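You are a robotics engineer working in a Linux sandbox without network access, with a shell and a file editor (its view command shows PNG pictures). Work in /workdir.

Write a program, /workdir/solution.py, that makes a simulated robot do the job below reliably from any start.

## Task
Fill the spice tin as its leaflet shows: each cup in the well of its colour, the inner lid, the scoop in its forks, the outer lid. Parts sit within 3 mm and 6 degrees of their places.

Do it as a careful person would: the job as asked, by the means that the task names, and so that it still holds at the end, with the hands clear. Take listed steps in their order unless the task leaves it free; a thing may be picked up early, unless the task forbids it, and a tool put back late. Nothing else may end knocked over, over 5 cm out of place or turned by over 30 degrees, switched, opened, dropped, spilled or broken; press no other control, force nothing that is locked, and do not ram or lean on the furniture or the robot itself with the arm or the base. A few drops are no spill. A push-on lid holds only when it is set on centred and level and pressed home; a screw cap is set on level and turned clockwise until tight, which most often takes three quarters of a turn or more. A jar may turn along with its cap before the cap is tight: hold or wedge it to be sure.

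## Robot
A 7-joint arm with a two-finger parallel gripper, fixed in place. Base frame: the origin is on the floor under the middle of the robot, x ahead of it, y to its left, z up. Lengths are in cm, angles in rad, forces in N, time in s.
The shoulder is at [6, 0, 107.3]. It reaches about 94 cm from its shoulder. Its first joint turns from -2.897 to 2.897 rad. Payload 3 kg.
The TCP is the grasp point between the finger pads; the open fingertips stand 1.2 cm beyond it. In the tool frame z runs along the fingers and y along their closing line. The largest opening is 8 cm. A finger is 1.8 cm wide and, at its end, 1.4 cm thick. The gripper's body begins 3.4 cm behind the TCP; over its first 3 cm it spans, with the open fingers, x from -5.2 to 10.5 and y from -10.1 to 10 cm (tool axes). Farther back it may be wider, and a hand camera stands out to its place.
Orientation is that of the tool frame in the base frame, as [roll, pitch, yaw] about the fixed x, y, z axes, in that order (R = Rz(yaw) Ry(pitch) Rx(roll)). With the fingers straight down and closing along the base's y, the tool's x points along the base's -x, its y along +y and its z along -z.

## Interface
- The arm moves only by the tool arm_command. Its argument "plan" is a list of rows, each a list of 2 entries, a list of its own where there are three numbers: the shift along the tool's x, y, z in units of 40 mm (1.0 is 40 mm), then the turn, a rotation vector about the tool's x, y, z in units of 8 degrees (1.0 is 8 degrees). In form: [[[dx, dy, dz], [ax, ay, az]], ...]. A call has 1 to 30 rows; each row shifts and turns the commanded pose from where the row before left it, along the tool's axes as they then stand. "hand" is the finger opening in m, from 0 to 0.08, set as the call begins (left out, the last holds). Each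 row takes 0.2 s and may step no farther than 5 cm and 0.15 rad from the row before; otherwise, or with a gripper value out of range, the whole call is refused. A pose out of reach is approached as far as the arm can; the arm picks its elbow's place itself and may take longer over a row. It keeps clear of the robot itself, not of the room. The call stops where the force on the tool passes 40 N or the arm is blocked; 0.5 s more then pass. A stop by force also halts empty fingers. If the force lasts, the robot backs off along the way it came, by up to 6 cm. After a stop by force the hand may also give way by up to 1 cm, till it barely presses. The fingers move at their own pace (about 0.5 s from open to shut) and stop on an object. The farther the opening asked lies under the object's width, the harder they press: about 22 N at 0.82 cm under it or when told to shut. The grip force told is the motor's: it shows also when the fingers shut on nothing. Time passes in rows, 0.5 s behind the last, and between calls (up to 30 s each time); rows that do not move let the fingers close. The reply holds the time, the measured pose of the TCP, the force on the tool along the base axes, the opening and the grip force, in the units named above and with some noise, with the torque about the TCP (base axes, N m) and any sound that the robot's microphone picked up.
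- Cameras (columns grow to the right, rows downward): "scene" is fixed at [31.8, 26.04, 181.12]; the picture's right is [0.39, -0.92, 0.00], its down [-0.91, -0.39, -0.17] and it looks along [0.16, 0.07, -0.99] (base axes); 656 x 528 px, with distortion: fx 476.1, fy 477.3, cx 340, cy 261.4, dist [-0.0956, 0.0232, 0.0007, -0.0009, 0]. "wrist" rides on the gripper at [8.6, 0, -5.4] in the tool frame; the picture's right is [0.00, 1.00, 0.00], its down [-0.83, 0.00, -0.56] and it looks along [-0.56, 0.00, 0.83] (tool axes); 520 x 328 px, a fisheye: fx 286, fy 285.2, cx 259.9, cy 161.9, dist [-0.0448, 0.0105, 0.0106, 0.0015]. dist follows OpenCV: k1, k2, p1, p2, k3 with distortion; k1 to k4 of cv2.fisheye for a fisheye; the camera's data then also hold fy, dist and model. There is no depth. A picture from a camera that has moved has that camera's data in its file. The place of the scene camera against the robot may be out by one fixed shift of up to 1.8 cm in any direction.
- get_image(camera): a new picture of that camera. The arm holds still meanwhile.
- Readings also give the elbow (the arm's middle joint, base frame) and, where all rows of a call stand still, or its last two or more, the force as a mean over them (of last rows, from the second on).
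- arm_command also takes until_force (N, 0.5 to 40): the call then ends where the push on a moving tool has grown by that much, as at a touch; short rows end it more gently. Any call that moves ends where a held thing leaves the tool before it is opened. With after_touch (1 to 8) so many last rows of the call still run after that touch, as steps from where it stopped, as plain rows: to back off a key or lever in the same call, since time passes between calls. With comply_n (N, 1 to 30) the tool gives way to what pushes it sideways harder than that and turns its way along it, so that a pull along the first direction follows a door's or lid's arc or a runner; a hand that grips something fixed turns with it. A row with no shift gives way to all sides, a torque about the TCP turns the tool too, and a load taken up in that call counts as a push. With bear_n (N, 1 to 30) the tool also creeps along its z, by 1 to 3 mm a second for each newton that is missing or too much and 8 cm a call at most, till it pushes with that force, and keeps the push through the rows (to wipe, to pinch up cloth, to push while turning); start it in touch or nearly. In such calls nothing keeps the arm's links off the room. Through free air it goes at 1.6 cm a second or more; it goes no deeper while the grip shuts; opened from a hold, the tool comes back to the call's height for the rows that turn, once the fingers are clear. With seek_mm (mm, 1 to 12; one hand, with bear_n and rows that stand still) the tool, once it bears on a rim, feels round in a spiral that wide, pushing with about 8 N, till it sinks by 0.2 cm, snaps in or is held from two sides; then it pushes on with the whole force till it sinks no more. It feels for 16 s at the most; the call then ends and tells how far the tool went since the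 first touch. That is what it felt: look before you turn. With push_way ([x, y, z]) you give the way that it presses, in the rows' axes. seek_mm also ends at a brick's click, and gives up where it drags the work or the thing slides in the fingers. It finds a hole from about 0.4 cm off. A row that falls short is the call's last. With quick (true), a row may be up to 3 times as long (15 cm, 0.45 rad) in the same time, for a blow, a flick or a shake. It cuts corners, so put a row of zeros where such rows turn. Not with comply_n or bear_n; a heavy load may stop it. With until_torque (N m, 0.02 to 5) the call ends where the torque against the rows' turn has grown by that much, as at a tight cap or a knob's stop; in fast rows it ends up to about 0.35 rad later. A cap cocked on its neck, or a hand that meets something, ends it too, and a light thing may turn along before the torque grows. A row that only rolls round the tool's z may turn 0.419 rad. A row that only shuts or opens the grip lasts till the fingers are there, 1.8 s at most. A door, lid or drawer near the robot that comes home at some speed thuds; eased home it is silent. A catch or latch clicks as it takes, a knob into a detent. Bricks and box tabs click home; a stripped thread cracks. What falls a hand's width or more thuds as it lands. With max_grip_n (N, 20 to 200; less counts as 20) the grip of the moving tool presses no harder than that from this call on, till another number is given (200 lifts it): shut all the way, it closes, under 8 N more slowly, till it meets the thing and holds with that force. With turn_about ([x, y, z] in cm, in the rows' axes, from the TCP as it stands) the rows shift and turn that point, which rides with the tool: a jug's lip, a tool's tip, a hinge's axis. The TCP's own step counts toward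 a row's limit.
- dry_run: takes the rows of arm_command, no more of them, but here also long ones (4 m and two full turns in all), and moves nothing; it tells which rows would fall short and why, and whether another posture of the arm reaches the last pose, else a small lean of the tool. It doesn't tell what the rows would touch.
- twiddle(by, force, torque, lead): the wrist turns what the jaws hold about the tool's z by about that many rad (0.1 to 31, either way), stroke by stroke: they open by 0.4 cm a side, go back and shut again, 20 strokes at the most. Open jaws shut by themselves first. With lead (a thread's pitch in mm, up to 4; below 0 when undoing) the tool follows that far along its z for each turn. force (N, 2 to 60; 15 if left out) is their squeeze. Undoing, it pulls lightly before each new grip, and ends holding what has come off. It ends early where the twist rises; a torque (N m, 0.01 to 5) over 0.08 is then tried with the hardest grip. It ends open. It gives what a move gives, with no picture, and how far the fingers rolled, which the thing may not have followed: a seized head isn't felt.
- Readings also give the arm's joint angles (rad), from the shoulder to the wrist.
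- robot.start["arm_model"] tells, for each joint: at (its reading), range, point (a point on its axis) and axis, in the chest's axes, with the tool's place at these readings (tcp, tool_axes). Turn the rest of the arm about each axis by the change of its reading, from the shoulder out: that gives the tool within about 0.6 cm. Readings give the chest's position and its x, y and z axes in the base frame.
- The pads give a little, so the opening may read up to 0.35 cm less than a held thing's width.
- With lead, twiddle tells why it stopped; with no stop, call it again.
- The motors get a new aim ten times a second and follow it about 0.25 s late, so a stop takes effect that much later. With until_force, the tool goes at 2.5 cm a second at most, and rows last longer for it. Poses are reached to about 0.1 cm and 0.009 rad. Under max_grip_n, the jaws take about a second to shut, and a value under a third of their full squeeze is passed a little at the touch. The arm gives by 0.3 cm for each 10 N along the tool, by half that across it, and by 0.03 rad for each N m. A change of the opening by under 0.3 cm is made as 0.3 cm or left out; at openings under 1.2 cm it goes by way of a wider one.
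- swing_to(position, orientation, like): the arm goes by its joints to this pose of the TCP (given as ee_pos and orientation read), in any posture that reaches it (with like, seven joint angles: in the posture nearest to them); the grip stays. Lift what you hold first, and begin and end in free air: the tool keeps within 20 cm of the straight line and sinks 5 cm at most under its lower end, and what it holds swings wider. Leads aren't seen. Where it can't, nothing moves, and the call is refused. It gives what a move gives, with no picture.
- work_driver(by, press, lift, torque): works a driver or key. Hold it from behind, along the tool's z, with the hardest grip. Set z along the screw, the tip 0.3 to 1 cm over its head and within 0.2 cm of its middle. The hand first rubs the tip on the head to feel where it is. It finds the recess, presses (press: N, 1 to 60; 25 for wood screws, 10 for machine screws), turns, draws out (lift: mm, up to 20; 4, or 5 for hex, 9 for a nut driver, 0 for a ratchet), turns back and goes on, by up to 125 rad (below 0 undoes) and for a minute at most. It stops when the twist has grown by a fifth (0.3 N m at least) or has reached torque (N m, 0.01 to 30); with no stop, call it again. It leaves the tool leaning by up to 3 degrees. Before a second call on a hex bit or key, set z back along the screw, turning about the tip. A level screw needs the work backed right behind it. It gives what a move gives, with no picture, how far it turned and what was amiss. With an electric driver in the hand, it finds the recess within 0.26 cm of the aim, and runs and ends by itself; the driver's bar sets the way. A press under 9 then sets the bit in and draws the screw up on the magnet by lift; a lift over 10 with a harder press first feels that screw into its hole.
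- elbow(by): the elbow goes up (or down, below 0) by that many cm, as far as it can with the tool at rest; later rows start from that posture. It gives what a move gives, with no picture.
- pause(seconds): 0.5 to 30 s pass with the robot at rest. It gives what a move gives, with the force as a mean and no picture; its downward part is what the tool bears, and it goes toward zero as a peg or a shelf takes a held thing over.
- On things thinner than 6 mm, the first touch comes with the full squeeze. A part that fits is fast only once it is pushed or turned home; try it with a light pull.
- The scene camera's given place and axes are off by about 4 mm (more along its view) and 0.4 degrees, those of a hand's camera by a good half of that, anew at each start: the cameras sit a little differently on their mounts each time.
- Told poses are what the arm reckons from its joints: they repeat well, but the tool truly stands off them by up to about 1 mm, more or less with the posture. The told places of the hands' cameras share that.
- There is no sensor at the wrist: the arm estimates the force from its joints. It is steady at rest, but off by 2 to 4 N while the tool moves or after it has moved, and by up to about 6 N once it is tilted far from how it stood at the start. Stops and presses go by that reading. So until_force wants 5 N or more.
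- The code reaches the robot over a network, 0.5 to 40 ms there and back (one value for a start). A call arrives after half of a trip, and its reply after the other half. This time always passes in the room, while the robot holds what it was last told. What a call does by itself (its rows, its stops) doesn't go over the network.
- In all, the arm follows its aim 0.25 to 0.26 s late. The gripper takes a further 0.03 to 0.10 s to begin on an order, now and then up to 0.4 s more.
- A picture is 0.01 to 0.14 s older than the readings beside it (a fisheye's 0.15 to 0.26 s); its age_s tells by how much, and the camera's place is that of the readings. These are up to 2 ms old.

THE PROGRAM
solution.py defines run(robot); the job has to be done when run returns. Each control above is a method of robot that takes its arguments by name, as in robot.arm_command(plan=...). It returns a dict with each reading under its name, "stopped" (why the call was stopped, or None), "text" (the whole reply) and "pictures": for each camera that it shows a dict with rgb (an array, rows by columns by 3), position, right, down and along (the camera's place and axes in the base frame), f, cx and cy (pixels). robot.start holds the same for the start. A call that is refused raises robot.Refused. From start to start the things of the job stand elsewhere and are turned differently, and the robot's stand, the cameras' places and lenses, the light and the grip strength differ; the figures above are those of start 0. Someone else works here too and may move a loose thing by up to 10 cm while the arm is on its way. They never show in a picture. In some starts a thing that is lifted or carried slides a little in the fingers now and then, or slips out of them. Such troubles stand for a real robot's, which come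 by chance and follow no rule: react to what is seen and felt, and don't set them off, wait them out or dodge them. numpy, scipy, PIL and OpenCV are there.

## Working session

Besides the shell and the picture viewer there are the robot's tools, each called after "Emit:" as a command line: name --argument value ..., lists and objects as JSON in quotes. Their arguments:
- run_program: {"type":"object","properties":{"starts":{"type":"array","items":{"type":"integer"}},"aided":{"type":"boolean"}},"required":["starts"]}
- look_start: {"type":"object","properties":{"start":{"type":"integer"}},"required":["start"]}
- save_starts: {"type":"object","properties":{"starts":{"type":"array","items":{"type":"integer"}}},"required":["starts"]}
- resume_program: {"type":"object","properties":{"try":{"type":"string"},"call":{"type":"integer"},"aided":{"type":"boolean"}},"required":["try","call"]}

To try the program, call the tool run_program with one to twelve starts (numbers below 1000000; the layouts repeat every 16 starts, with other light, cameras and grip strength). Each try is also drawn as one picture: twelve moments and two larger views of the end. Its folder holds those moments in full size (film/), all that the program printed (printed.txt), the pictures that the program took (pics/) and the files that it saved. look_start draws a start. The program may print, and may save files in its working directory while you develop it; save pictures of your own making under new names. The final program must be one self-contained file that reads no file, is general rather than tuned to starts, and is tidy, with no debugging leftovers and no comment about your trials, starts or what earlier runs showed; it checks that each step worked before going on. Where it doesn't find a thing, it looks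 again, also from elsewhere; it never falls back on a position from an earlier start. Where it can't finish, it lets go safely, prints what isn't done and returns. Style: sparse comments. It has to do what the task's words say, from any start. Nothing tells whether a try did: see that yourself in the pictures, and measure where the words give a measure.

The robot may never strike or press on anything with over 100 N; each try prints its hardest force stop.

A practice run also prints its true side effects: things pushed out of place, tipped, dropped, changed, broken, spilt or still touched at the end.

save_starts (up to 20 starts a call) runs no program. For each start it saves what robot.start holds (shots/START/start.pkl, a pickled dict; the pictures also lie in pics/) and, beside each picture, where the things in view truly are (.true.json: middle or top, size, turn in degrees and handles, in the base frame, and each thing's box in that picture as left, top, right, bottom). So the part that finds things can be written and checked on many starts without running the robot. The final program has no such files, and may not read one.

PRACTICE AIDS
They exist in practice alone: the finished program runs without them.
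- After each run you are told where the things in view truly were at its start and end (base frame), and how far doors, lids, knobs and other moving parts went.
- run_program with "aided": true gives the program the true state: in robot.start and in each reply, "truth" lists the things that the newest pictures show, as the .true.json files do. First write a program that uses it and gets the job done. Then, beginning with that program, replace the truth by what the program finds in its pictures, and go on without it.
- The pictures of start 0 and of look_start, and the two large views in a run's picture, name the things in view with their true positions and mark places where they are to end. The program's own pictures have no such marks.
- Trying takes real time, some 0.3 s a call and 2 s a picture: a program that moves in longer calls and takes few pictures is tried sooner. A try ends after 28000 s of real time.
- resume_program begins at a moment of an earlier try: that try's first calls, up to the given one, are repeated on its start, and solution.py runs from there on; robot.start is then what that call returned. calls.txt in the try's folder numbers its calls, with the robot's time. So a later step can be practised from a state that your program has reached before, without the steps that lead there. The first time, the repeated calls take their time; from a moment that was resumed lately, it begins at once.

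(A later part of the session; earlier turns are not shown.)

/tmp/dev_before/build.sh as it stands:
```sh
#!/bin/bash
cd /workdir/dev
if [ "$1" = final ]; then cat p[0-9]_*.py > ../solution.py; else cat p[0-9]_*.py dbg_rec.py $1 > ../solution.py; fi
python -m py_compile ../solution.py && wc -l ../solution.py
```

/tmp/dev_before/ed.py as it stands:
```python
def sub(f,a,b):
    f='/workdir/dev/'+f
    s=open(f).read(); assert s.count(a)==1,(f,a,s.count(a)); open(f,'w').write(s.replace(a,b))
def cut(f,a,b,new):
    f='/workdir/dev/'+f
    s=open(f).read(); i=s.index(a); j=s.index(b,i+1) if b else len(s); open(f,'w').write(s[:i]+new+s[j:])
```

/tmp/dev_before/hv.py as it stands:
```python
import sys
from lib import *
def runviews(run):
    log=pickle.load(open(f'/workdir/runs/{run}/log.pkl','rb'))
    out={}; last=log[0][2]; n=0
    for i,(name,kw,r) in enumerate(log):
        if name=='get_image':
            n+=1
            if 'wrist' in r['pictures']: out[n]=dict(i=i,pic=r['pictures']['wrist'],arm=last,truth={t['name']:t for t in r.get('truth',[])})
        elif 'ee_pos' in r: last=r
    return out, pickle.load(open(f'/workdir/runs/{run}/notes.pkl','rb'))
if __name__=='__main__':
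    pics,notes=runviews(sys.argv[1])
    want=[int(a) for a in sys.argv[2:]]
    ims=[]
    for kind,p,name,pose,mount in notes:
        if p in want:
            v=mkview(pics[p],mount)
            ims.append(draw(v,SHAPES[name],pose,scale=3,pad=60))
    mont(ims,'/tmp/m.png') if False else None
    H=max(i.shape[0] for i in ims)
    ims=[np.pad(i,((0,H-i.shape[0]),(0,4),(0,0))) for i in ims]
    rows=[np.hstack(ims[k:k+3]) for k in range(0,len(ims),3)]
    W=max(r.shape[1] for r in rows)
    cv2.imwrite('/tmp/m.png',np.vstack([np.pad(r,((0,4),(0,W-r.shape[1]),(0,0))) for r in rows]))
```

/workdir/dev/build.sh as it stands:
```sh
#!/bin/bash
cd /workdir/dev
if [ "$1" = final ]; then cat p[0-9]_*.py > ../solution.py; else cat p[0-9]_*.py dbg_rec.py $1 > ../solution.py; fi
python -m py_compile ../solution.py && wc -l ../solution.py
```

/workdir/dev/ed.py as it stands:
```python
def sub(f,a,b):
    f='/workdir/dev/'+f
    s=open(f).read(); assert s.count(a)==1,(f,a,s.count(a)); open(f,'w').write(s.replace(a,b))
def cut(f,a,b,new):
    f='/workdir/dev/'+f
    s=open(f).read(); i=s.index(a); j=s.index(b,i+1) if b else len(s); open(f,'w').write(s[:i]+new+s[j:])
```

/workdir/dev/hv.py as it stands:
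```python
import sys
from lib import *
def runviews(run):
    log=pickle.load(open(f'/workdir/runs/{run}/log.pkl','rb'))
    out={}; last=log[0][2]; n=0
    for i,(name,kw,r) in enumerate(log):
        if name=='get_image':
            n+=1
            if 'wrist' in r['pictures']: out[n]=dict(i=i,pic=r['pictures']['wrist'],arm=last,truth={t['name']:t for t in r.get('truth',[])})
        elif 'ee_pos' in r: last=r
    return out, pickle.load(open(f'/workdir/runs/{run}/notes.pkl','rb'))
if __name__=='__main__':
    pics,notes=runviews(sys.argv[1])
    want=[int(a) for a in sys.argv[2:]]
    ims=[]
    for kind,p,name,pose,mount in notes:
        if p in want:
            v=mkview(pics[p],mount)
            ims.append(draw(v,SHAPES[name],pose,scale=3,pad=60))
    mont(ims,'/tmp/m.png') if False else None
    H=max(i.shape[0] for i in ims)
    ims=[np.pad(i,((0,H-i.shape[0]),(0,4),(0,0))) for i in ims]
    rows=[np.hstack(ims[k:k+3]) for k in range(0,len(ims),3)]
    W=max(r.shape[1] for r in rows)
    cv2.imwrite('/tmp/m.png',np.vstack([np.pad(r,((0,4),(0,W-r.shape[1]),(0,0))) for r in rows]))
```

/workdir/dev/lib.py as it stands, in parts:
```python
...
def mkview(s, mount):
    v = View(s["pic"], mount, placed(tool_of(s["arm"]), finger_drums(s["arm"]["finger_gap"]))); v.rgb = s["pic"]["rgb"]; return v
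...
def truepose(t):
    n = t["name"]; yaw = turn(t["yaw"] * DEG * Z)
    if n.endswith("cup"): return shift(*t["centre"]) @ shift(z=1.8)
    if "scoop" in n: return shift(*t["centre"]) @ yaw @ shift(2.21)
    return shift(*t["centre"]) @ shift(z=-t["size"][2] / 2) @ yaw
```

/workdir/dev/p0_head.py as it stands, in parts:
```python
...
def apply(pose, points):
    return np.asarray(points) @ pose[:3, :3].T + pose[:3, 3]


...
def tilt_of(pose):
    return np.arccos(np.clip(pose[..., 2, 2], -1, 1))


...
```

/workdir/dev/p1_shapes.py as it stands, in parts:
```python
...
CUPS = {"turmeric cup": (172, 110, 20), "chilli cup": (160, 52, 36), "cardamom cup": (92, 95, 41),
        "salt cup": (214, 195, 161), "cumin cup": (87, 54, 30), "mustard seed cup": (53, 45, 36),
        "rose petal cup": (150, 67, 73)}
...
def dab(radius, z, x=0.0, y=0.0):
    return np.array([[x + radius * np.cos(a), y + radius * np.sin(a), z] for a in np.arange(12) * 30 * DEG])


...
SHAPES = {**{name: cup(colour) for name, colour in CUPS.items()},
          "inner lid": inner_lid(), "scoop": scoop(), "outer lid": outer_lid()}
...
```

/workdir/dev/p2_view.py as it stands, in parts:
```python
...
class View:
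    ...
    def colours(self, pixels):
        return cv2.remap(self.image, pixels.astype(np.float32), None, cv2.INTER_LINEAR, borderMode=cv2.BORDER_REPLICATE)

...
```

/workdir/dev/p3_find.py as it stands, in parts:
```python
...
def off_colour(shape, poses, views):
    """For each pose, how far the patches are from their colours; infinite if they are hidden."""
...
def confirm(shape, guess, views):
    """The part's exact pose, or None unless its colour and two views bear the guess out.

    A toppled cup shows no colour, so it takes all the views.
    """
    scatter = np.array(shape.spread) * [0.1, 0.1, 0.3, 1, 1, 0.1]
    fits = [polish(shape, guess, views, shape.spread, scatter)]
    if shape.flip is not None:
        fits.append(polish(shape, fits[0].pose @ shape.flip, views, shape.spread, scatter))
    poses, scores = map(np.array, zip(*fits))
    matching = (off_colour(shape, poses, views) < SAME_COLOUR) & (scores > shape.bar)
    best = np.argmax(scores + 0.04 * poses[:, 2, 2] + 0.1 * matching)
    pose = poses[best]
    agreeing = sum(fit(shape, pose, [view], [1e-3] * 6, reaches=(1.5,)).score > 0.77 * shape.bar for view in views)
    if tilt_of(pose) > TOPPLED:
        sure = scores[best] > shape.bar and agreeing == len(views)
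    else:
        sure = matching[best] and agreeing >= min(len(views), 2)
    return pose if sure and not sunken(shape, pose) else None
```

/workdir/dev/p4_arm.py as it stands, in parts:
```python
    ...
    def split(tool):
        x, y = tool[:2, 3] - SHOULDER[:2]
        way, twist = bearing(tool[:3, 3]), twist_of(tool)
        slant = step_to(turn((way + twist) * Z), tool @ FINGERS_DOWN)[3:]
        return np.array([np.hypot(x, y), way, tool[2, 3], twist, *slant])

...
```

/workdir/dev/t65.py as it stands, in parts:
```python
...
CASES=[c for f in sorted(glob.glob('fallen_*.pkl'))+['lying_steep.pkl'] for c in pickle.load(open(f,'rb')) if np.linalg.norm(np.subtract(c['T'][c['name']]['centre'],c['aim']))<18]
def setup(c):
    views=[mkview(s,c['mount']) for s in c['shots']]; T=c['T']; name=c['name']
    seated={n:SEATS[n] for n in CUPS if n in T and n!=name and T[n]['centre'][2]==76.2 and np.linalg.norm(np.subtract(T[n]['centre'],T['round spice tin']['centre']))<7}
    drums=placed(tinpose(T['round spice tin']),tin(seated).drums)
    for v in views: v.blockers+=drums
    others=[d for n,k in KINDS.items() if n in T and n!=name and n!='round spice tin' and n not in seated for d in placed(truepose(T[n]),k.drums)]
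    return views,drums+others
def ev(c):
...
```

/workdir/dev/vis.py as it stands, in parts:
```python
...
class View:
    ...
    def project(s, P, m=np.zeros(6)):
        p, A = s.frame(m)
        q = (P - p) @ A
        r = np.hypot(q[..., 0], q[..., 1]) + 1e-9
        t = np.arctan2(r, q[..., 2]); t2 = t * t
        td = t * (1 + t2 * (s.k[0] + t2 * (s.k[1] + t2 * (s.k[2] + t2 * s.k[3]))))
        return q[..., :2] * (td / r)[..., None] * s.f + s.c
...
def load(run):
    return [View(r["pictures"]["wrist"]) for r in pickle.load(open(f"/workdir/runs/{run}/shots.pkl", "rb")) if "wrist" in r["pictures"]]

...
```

```bash
cd /workdir/dev && cat > t76.py <<'E'
from hv import *
out=[]
for d in sorted(glob.glob('/workdir/runs/*/log.pkl')):
    run=d.split('/')[-2]
    if run<'039' or run.startswith('042'): continue
    pics,notes=runviews(run)
    for kind,p,name,pose,mount in notes:
        if kind=='inspect' and name in CUPS and p-1 in pics:
            t=pics[p]['truth'].get(name)
            if t and t['tilt']<10 and np.linalg.norm(apply(pose,-1.8*Z)-t['centre'])<0.5 and tilt_of(pose)<0.3:
                views=[mkview(pics[k],mount) for k in (p-1,p)]
                cols=[np.median(v.colours(v.project(apply(pose,dab(0.8,-0.5)))[None])[0],0) for v in views]
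                out.append((run,p,name,t['centre'][2],[off_colour(SHAPES[name],[pose],[v])[0] for v in views],off_colour(SHAPES[name],[pose],views)[0],cols))
pickle.dump(out,open('t76.pkl','wb'))
for n in CUPS:
    a=np.array([max(o[4]) for o in out if o[2]==n]); b=np.array([o[5] for o in out if o[2]==n]); c=np.array([abs(np.log(o[6][0].mean()+8)-np.log(o[6][1].mean()+8)) for o in out if o[2]==n])
    g=np.array([x.mean() for o in out if o[2]==n for x in o[6]])
    print(n,len(a),'max-per-view',np.percentile(a,[50,90,100]).round(2),'joint',np.percentile(b,[50,90,100]).round(2),'swing',np.percentile(c,[50,90,100]).round(2),'grey',np.percentile(g,[0,5,50,95,100]).round())
from t65 import *
for c in CASES:
    t=c['T'][c['name']]
    if t['tilt']<170: continue
    views,drums=setup(c)
    if np.linalg.norm(views[1].eye-c['aim'])>25: continue
    pose=truepose(t)
    print([round(float(np.median(v.colours(v.project(apply(pose,dab(0.8,-0.5)))[None])[0],0).mean())) for v in views],
      {n[:4]:[round(float(off_colour(SHAPES[n],[pose],[v])[0]),2) for v in views] for n in ('salt cup','mustard seed cup')})
E
time python t76.py
```

```text
turmeric cup 34 max-per-view [0.09 0.13 0.14] joint [0.09 0.11 0.14] swing [0.1  0.17 0.2 ] grey [ 72.  85. 103. 135. 139.]
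chilli cup 34 max-per-view [0.08 0.12 0.17] joint [0.07 0.11 0.14] swing [0.07 0.16 0.2 ] grey [ 55.  62.  82. 103. 113.]
cardamom cup 34 max-per-view [0.09 0.13 0.14] joint [0.07 0.12 0.13] swing [0.06 0.2  0.22] grey [ 52.  54.  76. 101. 107.]
salt cup 40 max-per-view [0.05 0.1  0.13] joint [0.05 0.09 0.11] swing [0.07 0.17 0.23] grey [133. 148. 188. 225. 237.]
cumin cup 34 max-per-view [0.06 0.11 0.14] joint [0.06 0.1  0.13] swing [0.06 0.2  0.29] grey [44. 49. 60. 76. 84.]
mustard seed cup 31 max-per-view [0.06 0.1  0.12] joint [0.05 0.09 0.12] swing [0.08 0.16 0.22] grey [32. 37. 46. 59. 61.]
rose petal cup 36 max-per-view [0.09 0.12 0.14] joint [0.08 0.12 0.13] swing [0.07 0.17 0.26] grey [ 70.  72.  97. 119. 131.]
[53, 59, 111] {'salt': [0.46, 0.42, 0.19], 'must': [0.12, 0.1, 0.31]}
[53, 54, 86] {'salt': [0.46, 0.46, 0.28], 'must': [0.11, 0.12, 0.22]}
[119, 107, 151] {'salt': [0.17, 0.21, 0.1], 'must': [0.33, 0.29, 0.42]}
[47, 57, 98] {'salt': [0.49, 0.43, 0.24], 'must': [0.08, 0.1, 0.27]}
[48, 64, 114] {'salt': [0.49, 0.39, 0.18], 'must': [0.12, 0.12, 0.32]}
[153, 49, 105] {'salt': [0.08, 0.49, 0.21], 'must': [0.42, 0.1, 0.29]}
[52, 54, 66] {'salt': [0.48, 0.46, 0.38], 'must': [0.13, 0.11, 0.13]}
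[123, 52, 82] {'salt': [0.16, 0.47, 0.3], 'must': [0.34, 0.11, 0.2]}
[145, 70, 145] {'salt': [0.15, 0.38, 0.1], 'must': [0.41, 0.18, 0.4]}
[133, 77, 137] {'salt': [0.17, 0.35, 0.12], 'must': [0.38, 0.2, 0.38]}
real	0m3.442s
user	0m2.415s
sys	0m0.943s
```

```bash
cd /workdir/dev && python - <<'E'
from ed import sub
sub('p3_find.py','''    A toppled cup shows no colour, so it takes all the views.
''','''    A toppled cup shows no colour, so it takes three views. Its steel foot may pass for salt or mustard seed,
    but changes its shade from view to view.
''')
sub('p3_find.py','''    best = np.argmax(scores + 0.04 * poses[:, 2, 2] + 0.1 * matching)
''','''    steady = np.ma.masked_invalid([off_colour(shape, poses, [view]) for view in views]).ptp(0).filled(1) < 0.1
    best = np.argmax(scores + 0.01 * poses[:, 2, 2] + 0.16 * (matching & steady))
''')
sub('p3_find.py','agreeing == len(views)','agreeing >= 3')
E
cat > t77.py <<'E'
from t65 import *
def ev2(c):
    views,_=setup(c)
    return ev(c) if np.linalg.norm(views[1].eye-c['aim'])<25 and len(views)==3 else None
if __name__=='__main__':
    with Pool(2) as p:
        for s in p.imap(ev2,[c for c in CASES if c["run"].startswith(tuple(sys.argv[1:]))]):
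            if s: print(s,flush=True)
E
python - <<'E'
import pickle,numpy as np
o=pickle.load(open('/workdir/dev/t76.pkl','rb')); a=np.array([np.ptp(x[4]) for x in o]); print(np.percentile(a,[50,90,99,100]))
E
time python t77.py 043 040 039
```

```text
[0.01248301 0.03934061 0.05807299 0.06728417]
039_start33 21 n3 turmer tilt 90 dist 20 11s rank 0/2 d 0.06 => (0.61) d 0.06 tilt 90
039_start41 27 n3 cumin  tilt 90 dist 20 11s rank 0/1 d 0.05 => (0.50) d 0.05 tilt 90
039_start41 44 n3 cumin  tilt 90 dist 20 10s rank 0/2 d 0.02 => (0.54) d 0.02 tilt 90
039_start42 39 n3 cumin  tilt 90 dist 20 11s rank 0/2 d 0.10 => (0.53) d 0.10 tilt 90
039_start42 75 n3 rose p tilt 90 dist 20 11s rank 0/2 d 0.09 => (0.57) d 0.09 tilt 89
040_start38 57 n3 mustar tilt 109 dist 20 11s rank 0/2 d 0.17 => (0.50) d 0.16 tilt 108
040_start38 60 n3 mustar tilt 109 dist 20 11s rank None/0 
040_start38 63 n3 mustar tilt 109 dist 20 11s rank None/2  => (0.61) NONE => (0.31) d 0.24 tilt 108
040_start38 147 n3 mustar tilt 109 dist 24 11s rank None/0 
040_start39 27 n3 turmer tilt 39 dist 20 10s rank 0/2 d 0.73 => (0.39) d 0.07 tilt 39
040_start40 27 n3 turmer tilt 96 dist 20 10s rank 0/1 d 0.31 => (0.45) NONE
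040_start40 30 n3 turmer tilt 96 dist 20 10s rank 0/1 d 0.32 => (0.42) d 0.08 tilt 96
040_start40 40 n3 turmer tilt 96 dist 20 11s rank 0/4 d 0.07 => (0.46) d 0.07 tilt 95
040_start40 49 n3 turmer tilt 90 dist 20 10s rank 0/2 d 0.07 => (0.50) d 0.06 tilt 90
040_start40 133 n3 cardam tilt 87 dist 20 11s rank 0/5 d 0.09 => (0.49) d 0.08 tilt 87
040_start40 139 n3 cardam tilt 87 dist 20 11s rank None/4  => (0.55) NONE => (0.48) NONE
040_start40 142 n3 cardam tilt 87 dist 20 10s rank 0/3 d 0.09 => (0.42) NONE => (0.39) NONE
040_start40 145 n3 cardam tilt 87 dist 20 11s rank 0/2 d 0.08 => (0.49) d 0.08 tilt 86
040_start40 168 n3 cardam tilt 87 dist 20 10s rank 0/3 d 0.09 => (0.48) d 0.09 tilt 86
043_start73 32 n3 turmer tilt 180 dist 20 9s rank 0/1 d 0.04 => (0.59) d 0.04 tilt 180
043_start73 38 n3 turmer tilt 180 dist 20 10s rank 0/1 d 0.07 => (0.57) d 0.07 tilt 180
043_start73 73 n3 turmer tilt 180 dist 20 10s rank 0/2 d 0.05 => (0.61) d 0.05 tilt 180
043_start73 84 n3 turmer tilt 180 dist 20 10s rank 0/2 d 0.02 => (0.56) d 0.03 tilt 180
043_start73 116 n3 turmer tilt 180 dist 20 10s rank 0/1 d 0.06 => (0.58) d 0.06 tilt 180
043_start73 145 n3 turmer tilt 180 dist 24 10s rank 0/2 d 0.05 => (0.57) d 0.05 tilt 180
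043_start73 151 n3 turmer tilt 180 dist 20 10s rank 0/1 d 0.10 => (0.58) d 0.10 tilt 179
043_start73 323 n3 turmer tilt 180 dist 20 11s rank 0/1 d 0.06 => (0.56) d 0.06 tilt 180
043_start73 332 n3 turmer tilt 90 dist 20 11s rank 0/2 d 0.10 => (0.55) d 0.10 tilt 90
043_start78 70 n3 rose p tilt 180 dist 20 11s rank 0/1 d 0.03 => (0.62) d 0.03 tilt 180
043_start78 78 n3 rose p tilt 180 dist 20 11s rank 0/1 d 0.06 => (0.57) d 0.06 tilt 179
043_start78 87 n3 rose p tilt 90 dist 20 11s rank 0/2 d 0.03 => (0.57) d 0.03 tilt 90
real	3m7.597s
user	5m48.554s
sys	0m12.122s
```

```bash
cd /workdir/dev && ./build.sh && rm -f ../runs/03*/log.pkl; df -h /workdir | tail -1
```

```text
1410 ../solution.py
/dev/vda        252G  4.6G   77G   6% /
```

Emit:
run_program --starts '[73,79,80,81,82,84]' --aided true

```text
start 73: the program ran to its end; ended at 1650 s after 718 calls; force stops 0; side effects: dabba mustard on the floor; picture: runs/044_start73/film.png
truly, at the start (base frame, cm): round spice tin middle [52.0, 31.4, 76.4], turned -136.0 degrees; turmeric cup middle [65.8, 20.9, 76.6], turned 163.0 degrees; chilli cup middle [24.1, 44.7, 76.3], turned 21.0 degrees; cardamom cup middle [77.1, 5.4, 76.6], turned 148.0 degrees; salt cup middle [24.7, 57.0, 76.6], turned 35.0 degrees; cumin cup middle [72.9, 35.8, 76.3], turned -47.0 degrees; mustard seed cup middle [30.2, 37.2, 76.2], turned 3.0 degrees; rose petal cup middle [68.2, 12.2, 76.6], turned -126.0 degrees; inner lid middle [42.7, 62.4, 76.0], turned -48.0 degrees; wooden spice scoop middle [34.3, 54.5, 75.9], turned -48.0 degrees; outer lid middle [88.0, 23.4, 77.6], turned 123.0 degrees; spice board middle [37.1, 57.4, 74.7], turned -48.0 degrees
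truly, at the end (base frame, cm): round spice tin middle [52.0, 31.4, 76.4], turned -135.0 degrees; turmeric cup middle [52.1, 31.4, 76.2], turned 173.0 degrees; chilli cup middle [47.9, 27.4, 76.2], turned 22.0 degrees; cardamom cup middle [53.5, 25.7, 76.2], turned -110.0 degrees; salt cup middle [57.7, 29.8, 76.2], turned -51.0 degrees; cumin cup middle [56.2, 35.4, 76.2], turned -79.0 degrees; rose petal cup middle [46.5, 32.9, 76.2], turned -169.0 degrees; inner lid middle [42.7, 62.4, 76.0], turned -48.0 degrees; wooden spice scoop middle [34.3, 54.5, 75.9], turned -48.0 degrees; outer lid middle [88.0, 23.4, 77.6], turned 123.0 degrees; spice board middle [74.6, 18.0, 74.4], turned -45.0 degrees; spice tin leaflet middle [75.4, 64.8, 87.3], turned -44.0 degrees
Another try at the mustard seed cup: a move was stopped (stopped in row 7: the held thing left the tool; the commanded pose is now the measured one).
Stopped: the mustard seed cup was not found. Not done: mustard seed cup, inner lid, scoop, outer lid.
cpu 408.3 pics 304 calls 719

start 79: the program ran to its end; ended at 716 s after 355 calls; force stops 0; side effects: none; picture: runs/044_start79/film.png
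truly, at the start (base frame, cm): round spice tin middle [50.6, 20.4, 76.4], turned 11.0 degrees; turmeric cup middle [52.1, -4.0, 76.6], turned -112.0 degrees; chilli cup middle [40.4, 44.4, 76.6], turned 104.0 degrees; cardamom cup middle [33.7, -1.2, 76.6], turned 74.0 degrees; salt cup middle [32.8, 55.4, 76.3], turned -31.0 degrees; cumin cup middle [31.8, -11.3, 76.2], turned 106.0 degrees; mustard seed cup middle [33.1, 37.2, 76.3], turned -68.0 degrees; rose petal cup middle [44.7, -15.7, 76.6], turned -113.0 degrees; inner lid middle [58.9, 45.6, 76.0], turned -90.0 degrees; wooden spice scoop middle [47.4, 45.3, 75.9], turned -90.0 degrees; outer lid middle [65.9, -13.6, 77.7], turned -1.0 degrees; spice board middle [51.4, 45.6, 74.7], turned -90.0 degrees
truly, at the end (base frame, cm): round spice tin middle [50.6, 20.4, 76.4], turned 11.0 degrees; inner lid middle [50.5, 20.5, 79.4], turned 12.0 degrees; wooden spice scoop middle [51.4, 15.9, 79.8], turned 12.0 degrees; outer lid middle [50.5, 20.4, 80.5], turned 41.0 degrees; spice board middle [51.4, 45.6, 74.7], turned -90.0 degrees; spice board middle [50.5, -10.0, 74.4], turned -90.0 degrees; spice tin leaflet middle [86.0, 21.5, 87.3], turned -85.0 degrees
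cpu 80.4 pics 101 calls 356

start 80: the program ran to its end; ended at 626 s after 321 calls; force stops 0; side effects: none; picture: runs/044_start80/film.png
truly, at the start (base frame, cm): round spice tin middle [53.0, 28.9, 76.4], turned 51.0 degrees; turmeric cup middle [55.9, 7.4, 76.6], turned 87.0 degrees; chilli cup middle [43.2, 41.5, 76.6], turned -26.0 degrees; cardamom cup middle [71.1, -7.4, 76.6], turned -116.0 degrees; salt cup middle [24.8, 52.4, 76.6], turned -107.0 degrees; cumin cup middle [59.6, 0.2, 76.3], turned 156.0 degrees; mustard seed cup middle [27.9, 42.5, 76.6], turned -57.0 degrees; rose petal cup middle [70.9, 7.3, 76.6], turned -45.0 degrees; inner lid middle [42.9, 67.6, 75.9], turned 25.0 degrees; wooden spice scoop middle [34.3, 49.5, 75.9], turned -44.0 degrees; outer lid middle [79.8, 16.2, 77.7], turned -45.0 degrees; red tiffin tin middle [5.4, 62.3, 76.3], turned -45.0 degrees; tiffin lid middle [16.4, 58.5, 75.4], turned 135.0 degrees; spice board middle [36.9, 52.6, 74.7], turned -44.0 degrees
truly, at the end (base frame, cm): round spice tin middle [53.1, 28.9, 76.4], turned 51.0 degrees; inner lid middle [53.2, 29.0, 79.4], turned 50.0 degrees; wooden spice scoop middle [56.8, 25.9, 79.9], turned 50.0 degrees; outer lid middle [53.2, 29.0, 80.5], turned -26.0 degrees; spice board middle [74.6, 11.0, 74.4], turned -45.0 degrees; spice board middle [36.9, 52.6, 74.7], turned -44.0 degrees; spice tin leaflet middle [80.5, 54.4, 87.3], turned -39.0 degrees
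cpu 79.2 pics 92 calls 322

start 81: the program ran to its end; ended at 673 s after 344 calls; force stops 0; side effects: none; picture: runs/044_start81/film.png
truly, at the start (base frame, cm): round spice tin middle [59.7, 49.6, 76.4], turned -45.0 degrees; turmeric cup middle [54.4, 24.7, 76.3], turned 99.0 degrees; chilli cup middle [22.6, 50.7, 76.4], turned 37.0 degrees; cardamom cup middle [65.4, 14.2, 76.6], turned 106.0 degrees; salt cup middle [20.5, 59.7, 76.6], turned -33.0 degrees; cumin cup middle [74.8, 45.1, 76.3], turned -20.0 degrees; mustard seed cup middle [38.8, 50.0, 76.6], turned -154.0 degrees; rose petal cup middle [70.9, 21.4, 76.6], turned -45.0 degrees; inner lid middle [47.3, 65.7, 76.0], turned 138.0 degrees; wooden spice scoop middle [33.8, 59.1, 75.9], turned -46.0 degrees; outer lid middle [79.8, 30.3, 77.7], turned -45.0 degrees; spice board middle [36.5, 62.1, 74.7], turned -46.0 degrees; tiffin lid middle [16.4, 72.7, 75.4], turned 135.0 degrees
truly, at the end (base frame, cm): round spice tin middle [59.8, 49.6, 76.4], turned -45.0 degrees; inner lid middle [59.7, 49.7, 79.4], turned -45.0 degrees; wooden spice scoop middle [56.3, 46.4, 79.8], turned -45.0 degrees; outer lid middle [59.7, 49.7, 80.5], turned -15.0 degrees; spice tin leaflet middle [76.8, 74.0, 87.3], turned -41.0 degrees; spice board middle [74.6, 25.1, 74.4], turned -45.0 degrees; spice board middle [36.5, 62.1, 74.7], turned -46.0 degrees
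Another try at the inner lid: a move was stopped (stopped in row 5: the held thing left the tool; the commanded pose is now the measured one).
cpu 81.5 pics 97 calls 345

start 82: the program ran to its end; ended at 671 s after 338 calls; force stops 0; side effects: none; picture: runs/044_start82/film.png
truly, at the start (base frame, cm): round spice tin middle [47.0, 35.3, 76.4], turned 98.0 degrees; turmeric cup middle [55.9, 18.7, 76.6], turned 128.0 degrees; chilli cup middle [20.9, 63.1, 76.6], turned 156.0 degrees; cardamom cup middle [68.0, 2.5, 76.6], turned -153.0 degrees; salt cup middle [13.9, 53.0, 76.3], turned -32.0 degrees; cumin cup middle [62.2, 12.7, 76.6], turned -45.0 degrees; mustard seed cup middle [33.1, 43.6, 76.4], turned 134.0 degrees; rose petal cup middle [67.4, 17.9, 76.6], turned -45.0 degrees; inner lid middle [35.5, 71.8, 76.0], turned 138.0 degrees; wooden spice scoop middle [28.8, 58.1, 75.9], turned -45.0 degrees; outer lid middle [76.3, 26.8, 77.7], turned -45.0 degrees; spice board middle [31.5, 61.2, 74.7], turned -45.0 degrees; tiffin lid middle [12.9, 69.2, 75.4], turned 135.0 degrees; red tiffin tin middle [1.9, 72.9, 76.3], turned -45.0 degrees
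truly, at the end (base frame, cm): round spice tin middle [47.1, 35.4, 76.4], turned 98.0 degrees; inner lid middle [47.2, 35.4, 79.4], turned 97.0 degrees; wooden spice scoop middle [51.9, 36.0, 79.8], turned 98.0 degrees; outer lid middle [47.1, 35.4, 80.5], turned -24.0 degrees; spice board middle [71.1, 21.6, 74.4], turned -45.0 degrees; spice board middle [31.5, 61.2, 74.7], turned -45.0 degrees; spice tin leaflet middle [77.9, 61.4, 87.3], turned -32.0 degrees
cpu 84.8 pics 96 calls 339

start 84: the program ran to its end; ended at 649 s after 327 calls; force stops 0; side effects: none; picture: runs/044_start84/film.png
truly, at the start (base frame, cm): round spice tin middle [54.2, 42.3, 76.4], turned -44.0 degrees; turmeric cup middle [56.2, 20.7, 76.6], turned -21.0 degrees; chilli cup middle [29.5, 48.7, 76.6], turned -148.0 degrees; cardamom cup middle [65.4, 0.6, 76.4], turned -39.0 degrees; salt cup middle [18.4, 60.4, 76.6], turned -151.0 degrees; cumin cup middle [63.5, 11.4, 76.6], turned 143.0 degrees; mustard seed cup middle [38.2, 47.3, 76.3], turned -133.0 degrees; rose petal cup middle [53.6, 12.4, 76.3], turned -132.0 degrees; inner lid middle [37.6, 67.0, 76.0], turned -43.0 degrees; wooden spice scoop middle [30.0, 58.4, 75.9], turned -43.0 degrees; outer lid middle [79.2, 24.3, 77.7], turned 64.0 degrees
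truly, at the end (base frame, cm): round spice tin middle [54.3, 42.4, 76.4], turned -44.0 degrees; inner lid middle [54.3, 42.5, 79.4], turned -44.0 degrees; wooden spice scoop middle [50.9, 39.1, 79.8], turned -44.0 degrees; outer lid middle [54.3, 42.5, 80.5], turned 94.0 degrees; spice board middle [70.1, 21.6, 74.4], turned -47.0 degrees; spice tin leaflet middle [73.0, 68.4, 87.3], turned -47.0 degrees; spice board middle [32.5, 61.5, 74.7], turned -43.0 degrees
cpu 83.9 pics 94 calls 328
```

```bash
cd /workdir/dev && cat drops.py; python drops.py 044 2>&1 | tail; grep -n -i -E "mustard|TROUBLE|SOUND" ../runs/044_start73/debug.txt | head -12; python check.py 044
```

```text
import pickle,sys,glob,numpy as np
np.set_printoptions(precision=1,suppress=True,linewidth=200)
for f in sorted(sum([glob.glob(f'/workdir/runs/{a}*/lite.pkl') for a in sys.argv[1:]],[])):
    log=pickle.load(open(f,'rb')); truth={}; last=None; tclose=0
    for i,(n,kw,r) in enumerate(log):
        prev=dict(truth)
        for t in r.get('truth',[]): truth[t['name']]=t
        if kw.get('hand')==0.0: tclose=r['time_s']; pclose=np.array(r['ee_pos']); gf=r['finger_force']
        if 'left the tool' in (r.get('stopped') or ''):
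            name=min((k for k in prev if 'centre' in prev[k] and 'board' not in k and 'tin' not in k),key=lambda k:np.linalg.norm(np.array(prev[k]['centre'])-np.array(last['ee_pos'])))
            later=[t for _,_,q in log[i:i+9] for t in q.get('truth',[]) if t['name']==name]
            e=later[-1] if later else None
            print(f.split('/')[-2],i,name[:8],f"gf {gf:.0f} dt {r['time_s']-tclose:.1f} row {r['stopped'].split(':')[0][15:]}/{len(kw['plan'])} tcp rel {np.array(r['ee_pos'])-pclose}", 'landed',None if e is None else (np.array(e['centre'][:2])-np.array(r['ee_pos'][:2]),e['centre'][2],e['tilt']))
        if 'ee_pos' in r: last=r
044_start73 125 mustard  gf 31 dt 4.4 row 7/17 tcp rel [8.5 1.1 6.2] landed (array([ 163.7, -103.6]), 2.3, 90)
044_start81 248 inner li gf 39 dt 2.3 row 5/10 tcp rel [ 0.  -0.1  5. ] landed (array([-0. , -0.1]), 76.0, 0)
33:[114 p37] inspect mustard seed cup true [30.2, 37.2, 76.2] err [-0.03 -0.1   0.08] tilt 14.4/14 score 0.74/0.61
34:[114 p37]   grasp mustard seed cup [ 0.   0.  -0.4] lean 14 twist -16 stretch 32.6
36:[125 p39] SOUND ['stopped in row 7: the held thing left the tool; the commanded pose is now the measured one']
37:[126 p39] SOUND ['heard: thud, thud']
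38:[146 p48] inspect mustard seed cup NONE score 0.33/0.32
39:[165 p57] fallen mustard seed cup NONE score 0.33/0.32
40:[181 p65] survey {'card': 2, 'cumi': 1, 'must': 2, 'rose': 1, 'inne': 1, 'scoo': 3, 'oute': 1} wrong: ['mustard seed cup']
41:[200 p74] inspect mustard seed cup NONE score 0.39/0.42
42:[218 p83] inspect mustard seed cup NONE score 0.39/0.42
43:[236 p92] inspect mustard seed cup NONE score 0.39/0.42
45:[258 p101] fallen mustard seed cup NONE score 0.39/0.42
46:[274 p109] survey {'card': 2, 'cumi': 1, 'must': 3, 'rose': 1, 'inne': 1, 'scoo': 3, 'oute': 1} wrong: ['mustard seed cup']
044_start73      cups worst xy 182.96 z 73.9 tilt 90 | inner [-15.34 -28.5   -3.4 ] t0 y87.0 | woode [ -3.82 -24.15  -3.9 ] t0 y87.0 | outer [-19.8   31.11  -2.9 ] t4 maxF 6
044_start79      cups worst xy 0.11 z 0.0 tilt 0 | inner [-0.08  0.12  0.  ] t0 y1.0 | woode [-0.07  0.13  0.  ] t0 y1.0 | outer [-0.1   0.02  0.  ] t0 maxF 4
044_start80      cups worst xy 0.14 z 0.0 tilt 0 | inner [ 0.14 -0.01  0.  ] t0 y-1.0 | woode [-0.   -0.06  0.1 ] t0 y-1.0 | outer [ 0.14 -0.01  0.  ] t0 maxF 6
044_start81      cups worst xy 0.11 z 0.0 tilt 0 | inner [-0.14  0.    0.  ] t0 y0.0 | woode [-0.21 -0.04  0.  ] t0 y0.0 | outer [-0.14  0.    0.  ] t0 maxF 3
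044_start82      cups worst xy 0.15 z 0.0 tilt 0 | inner [-0.01 -0.1   0.  ] t0 y-1.0 | woode [-0.07 -0.14  0.  ] t0 y0.0 | outer [ 0. -0.  0.] t0 maxF 6
044_start84      cups worst xy 0.09 z 0.0 tilt 0 | inner [-0.07  0.07  0.  ] t0 y0.0 | woode [-0.15 -0.04  0.  ] t0 y0.0 | outer [-0.07  0.07  0.  ] t0 maxF 3
```

```bash
cd /workdir/dev && python drops.py 0 2>&1 | cut -c1-170; sed -n 30,37p ../runs/044_start73/debug.txt; python - <<'E'
import pickle,numpy as np
np.set_printoptions(precision=2,suppress=True,linewidth=200)
log=pickle.load(open('/workdir/runs/044_start73/lite.pkl','rb'))
for i in range(118,130):
    n,kw,r=log[i]
    print(i,n,{k:(len(v) if k=='plan' else v) for k,v in kw.items()},r.get('time_s'),r.get('ee_pos'),r.get('finger_gap'),r.get('finger_force'),[ (t['centre'],t['tilt']) for t in r.get('truth',[]) if t['name'].startswith('must')])
E
```

```text
019_start0 98 turmeric gf 22 dt 8.7 row 9/10 tcp rel [-2.1 21.8  2.2] landed (array([ 0. , -0.2]), 76.2, 0)
020_start0 74 turmeric gf 22 dt 1.8 row 7/10 tcp rel [-0.   0.1  6. ] landed (array([-35.8, 116.7]), 1.8, 0)
020_start5 204 chilli c gf 39 dt 1.6 row 5/10 tcp rel [-0.1 -0.   5. ] landed (array([ 0.2, -0.8]), 76.3, 168)
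022_start35 323 wooden s gf 30 dt 2.0 row 8/10 tcp rel [0.1 0.1 6.6] landed (array([ 0.2, -0.1]), 75.9, 0)
023_start38 69 wooden s gf 27 dt 5.0 row 9/23 tcp rel [10.2 -8.2  6.7] landed (array([-0.7,  2. ]), 75.3, 0)
024_start44 173 turmeric gf 31 dt 2.1 row 8/9 tcp rel [-0.   0.   5.6] landed (array([-0.6, -0.1]), 76.6, 0)
028_start44 138 outer li gf 31 dt 2.6 row 10/12 tcp rel [0.  0.  8.5] landed (array([0.2, 0.1]), 77.7, 0)
029_start44 114 salt cup gf 31 dt 2.0 row 8/10 tcp rel [0.  0.  6.4] landed (array([-89.3, 159.3]), 2.3, 90)
029_start53 64 chilli c gf 27 dt 1.5 row 5/9 tcp rel [-0.  0.  5.] landed (array([0.2, 0.4]), 76.6, 0)
029_start53 81 chilli c gf 27 dt 1.6 row 5/9 tcp rel [-0. -0.  5.] landed (array([-0.6, -0.5]), 76.6, 0)
029_start53 278 salt cup gf 27 dt 1.6 row 5/9 tcp rel [-0.  -0.   4.9] landed (array([ 0.2, -0.1]), 76.6, 0)
032_start56 257 inner li gf 24 dt 2.3 row 8/10 tcp rel [-0.   0.   6.5] landed (array([ 0.2, -0. ]), 76.0, 0)
032_start58 209 rose pet gf 22 dt 1.6 row 6/10 tcp rel [0.  0.  5.2] landed (array([-2.7, -0.6]), 75.8, 0)
032_start58 256 inner li gf 23 dt 2.1 row 5/10 tcp rel [0.  0.  5.1] landed (array([ 0.1, -0. ]), 76.0, 0)
032_start60 36 turmeric gf 34 dt 1.9 row 7/9 tcp rel [0.  0.1 5.5] landed (array([-0.,  0.]), 76.6, 0)
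033_start33 86 inner li gf 25 dt 2.0 row 5/10 tcp rel [-0.   0.   4.9] landed (array([ 0.3, -0.2]), 78.5, 18)
034_start38 37 turmeric gf 27 dt 4.1 row 6/14 tcp rel [-5.   8.2  5.5] landed (array([ 2. , -3.2]), 76.3, 17)
039_start33 118 turmeric gf 25 dt 4.6 row 7/18 tcp rel [3.1 7.4 6.3] landed (array([-3.3,  1.7]), 75.8, 0)
041_start63 156 cardamom gf 36 dt 1.9 row 7/9 tcp rel [-0.   0.   5.6] landed (array([-1. ,  0.3]), 76.4, 19)
041_start63 191 cardamom gf 36 dt 5.2 row 10/11 tcp rel [10.9 -4.2  5.6] landed (array([-0.1, -0. ]), 76.6, 0)
041_start63 238 cumin cu gf 36 dt 1.8 row 6/10 tcp rel [-0.   0.1  5.8] landed (array([0.7, 0.1]), 76.4, 19)
041_start68 139 mustard  gf 31 dt 1.9 row 7/10 tcp rel [-0.   0.1  6.2] landed (array([0.6, 0.2]), 75.8, 0)
043_start70 69 chilli c gf 24 dt 4.3 row 8/20 tcp rel [ 9.2 -3.4  5.6] landed (array([-4.9,  2.8]), 76.6, 0)
043_start70 329 outer li gf 24 dt 2.2 row 8/13 tcp rel [-0.  0.  8.] landed (array([0.8, 0. ]), 77.6, 4)
043_start72 179 cardamom gf 28 dt 4.4 row 8/30 tcp rel [-1.7  6.7  5.5] landed (array([ 1.1, -2.2]), 76.6, 0)
043_start72 254 rose pet gf 28 dt 4.0 row 6/21 tcp rel [-2.2  5.2  5.6] landed (array([ 1.1, -3. ]), 76.6, 0)
043_start73 39 turmeric gf 31 dt 4.0 row 6/14 tcp rel [-5.9  5.4  5.6] landed (array([ 1.5, -2.2]), 76.3, 18)
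043_start73 57 turmeric gf 31 dt 5.1 row 10/18 tcp rel [-5.7  5.   6. ] landed (array([1.4, 2.6]), 77.2, 180)
043_start73 920 cumin cu gf 31 dt 1.9 row 6/10 tcp rel [-0.1  0.1  5.9] landed (array([0.3, 0.7]), 76.2, 14)
043_start73 991 rose pet gf 31 dt 1.7 row 6/9 tcp rel [-0.  -0.   5.2] landed (array([0.5, 0.1]), 76.6, 0)
043_start73 1203 inner li gf 31 dt 2.2 row 5/10 tcp rel [0.  0.  4.6] landed (array([-0.1,  0.1]), 76.0, 0)
043_start74 39 turmeric gf 35 dt 5.6 row 12/21 tcp rel [-7.8  6.3  6. ] landed (array([ 1.2, -1.9]), 76.8, 21)
043_start78 210 rose pet gf 32 dt 5.4 row 12/25 tcp rel [-3.8 17.8  5.5] landed (array([-4.1,  0.8]), 75.8, 180)
043_start83 183 cumin cu gf 40 dt 5.3 row 12/30 tcp rel [ 0.4 14.6  5.5] landed (array([ 0. , -3.3]), 76.6, 0)
043_start83 260 inner li gf 40 dt 2.4 row 6/11 tcp rel [0.  0.  5.1] landed (array([-0. ,  0.1]), 75.9, 5)
044_start73 125 mustard  gf 31 dt 4.4 row 7/17 tcp rel [8.5 1.1 6.2] landed (array([ 163.7, -103.6]), 2.3, 90)
044_start81 248 inner li gf 39 dt 2.3 row 5/10 tcp rel [ 0.  -0.1  5. ] landed (array([-0. , -0.1]), 76.0, 0)
[110 p35] inspect salt cup true [57.7, 29.8, 76.2] err [-0.09 -0.11  0.  ] tilt 0.2/0 score 0.57/0.55
[110 p35]   tin true [52.0, 31.4, 76.4] err [-0.05 -0.11  0.04] tilt 0.1/0 dyaw 0.3 score 0.67
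[110 p35]   in place True [ 0.1 -0.   0. ] [-0.19 -0.05 15.67]
[114 p37] inspect mustard seed cup true [30.2, 37.2, 76.2] err [-0.03 -0.1   0.08] tilt 14.4/14 score 0.74/0.61
[114 p37]   grasp mustard seed cup [ 0.   0.  -0.4] lean 14 twist -16 stretch 32.6
[123 p39]   hand tool in part [ 0.02 -0.02 -0.33] rot [ 0.1  -0.23  0.  ] score 0.67 gap 4.54 true [30.2, 37.2, 76.2] err [-0.1  -0.09  0.06] tilt 14.3/14
[125 p39] SOUND ['stopped in row 7: the held thing left the tool; the commanded pose is now the measured one']
[126 p39] SOUND ['heard: thud, thud']
118 get_image {'camera': 'wrist'} None None None None [([30.2, 37.2, 76.2], 14)]
119 arm_command {'plan': 4} 251.9 [29.32, 36.41, 80.5] 6.0 0.0 [([30.2, 37.2, 76.2], 14)]
120 arm_command {'plan': 8, 'until_force': 8} 254.1 [29.89, 36.89, 77.66] 6.0 0.0 [([30.2, 37.2, 76.2], 14)]
121 arm_command {'plan': 4} 255.4 [29.88, 36.88, 77.67] 6.0 0.0 [([30.2, 37.2, 76.2], 14)]
122 arm_command {'plan': 3, 'hand': 0.0} 256.7 [29.86, 36.87, 77.69] 4.54 31.3 [([30.2, 37.2, 76.2], 14)]
123 get_image {'camera': 'wrist'} None None None None [([30.2, 37.2, 76.2], 14)]
124 arm_command {'plan': 10} 259.4 [29.88, 36.82, 84.03] 4.54 31.0 [([30.2, 37.1, 82.6], 14)]
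125 arm_command {'plan': 17} 261.1 [38.34, 37.99, 83.9] 0.0 24.1 [([34.0, 25.5, 75.0], 54)]
126 arm_command {'plan': 7, 'until_force': 10} 263.1 [38.35, 37.98, 86.36] 0.0 24.2 [([139.5, 6.8, 2.6], 77)]
127 arm_command {'plan': 5} 264.6 [38.36, 38.0, 88.98] 0.0 24.6 [([170.9, -27.6, 2.3], 90)]
128 arm_command {'plan': 3, 'hand': 0.08} 266.1 [38.35, 38.0, 88.98] 8.0 0.1 [([196.2, -57.1, 2.3], 90)]
129 arm_command {'plan': 14} 269.4 [38.01, 37.85, 87.59] 8.0 0.1 [([202.0, -65.6, 2.3], 90)]
```

```bash
cd /workdir/dev && ./build.sh final && cd .. && (python -m pyflakes solution.py 2>&1 | head); python - <<'E'
import ast,re,collections
src=open('/workdir/solution.py').read(); tree=ast.parse(src)
words=collections.Counter(re.findall(r'[A-Za-z_]\w*',src))
names=set()
for n in ast.walk(tree):
    if isinstance(n,(ast.FunctionDef,ast.ClassDef)): names.add(n.name)
for n in tree.body:
    if isinstance(n,ast.Assign):
        for t in n.targets:
            names|={x.id for x in ast.walk(t) if isinstance(x,ast.Name)}
    if isinstance(n,(ast.Import,ast.ImportFrom)): names|={a.asname or a.name for a in n.names}
print('unused globals',[n for n in names if words[n]<2])
for f in ast.walk(tree):
    if isinstance(f,ast.FunctionDef):
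        st={x.id for x in ast.walk(f) if isinstance(x,ast.Name) and isinstance(x.ctx,ast.Store)}|{a.arg for a in f.args.args}
        ld={x.id for x in ast.walk(f) if isinstance(x,ast.Name) and isinstance(x.ctx,ast.Load)}
        u=st-ld-{'_','self'}
        if u: print(f.name,u)
print('longest',max(map(len,src.splitlines())),'comments',sum('#' in l for l in src.splitlines()))
E
grep -n -i -E "truth|open\(|pickle|debug|trial|run [0-9]|start [0-9]" solution.py; grep -n "print" solution.py
```

```text
1310 ../solution.py
python3.13: No module named pyflakes
unused globals ['run']
longest 125 comments 39
1266:    def reopen(self):
1294:                self.reopen()
1251:                print(f"Another try at the {name}: {trouble}.")
1293:                print("Something has shifted under the outer lid, so it comes off again.")
1308:        print(f"Stopped: {trouble}. Not done: {', '.join(name for name in SHAPES if name not in job.seated)}.")
```

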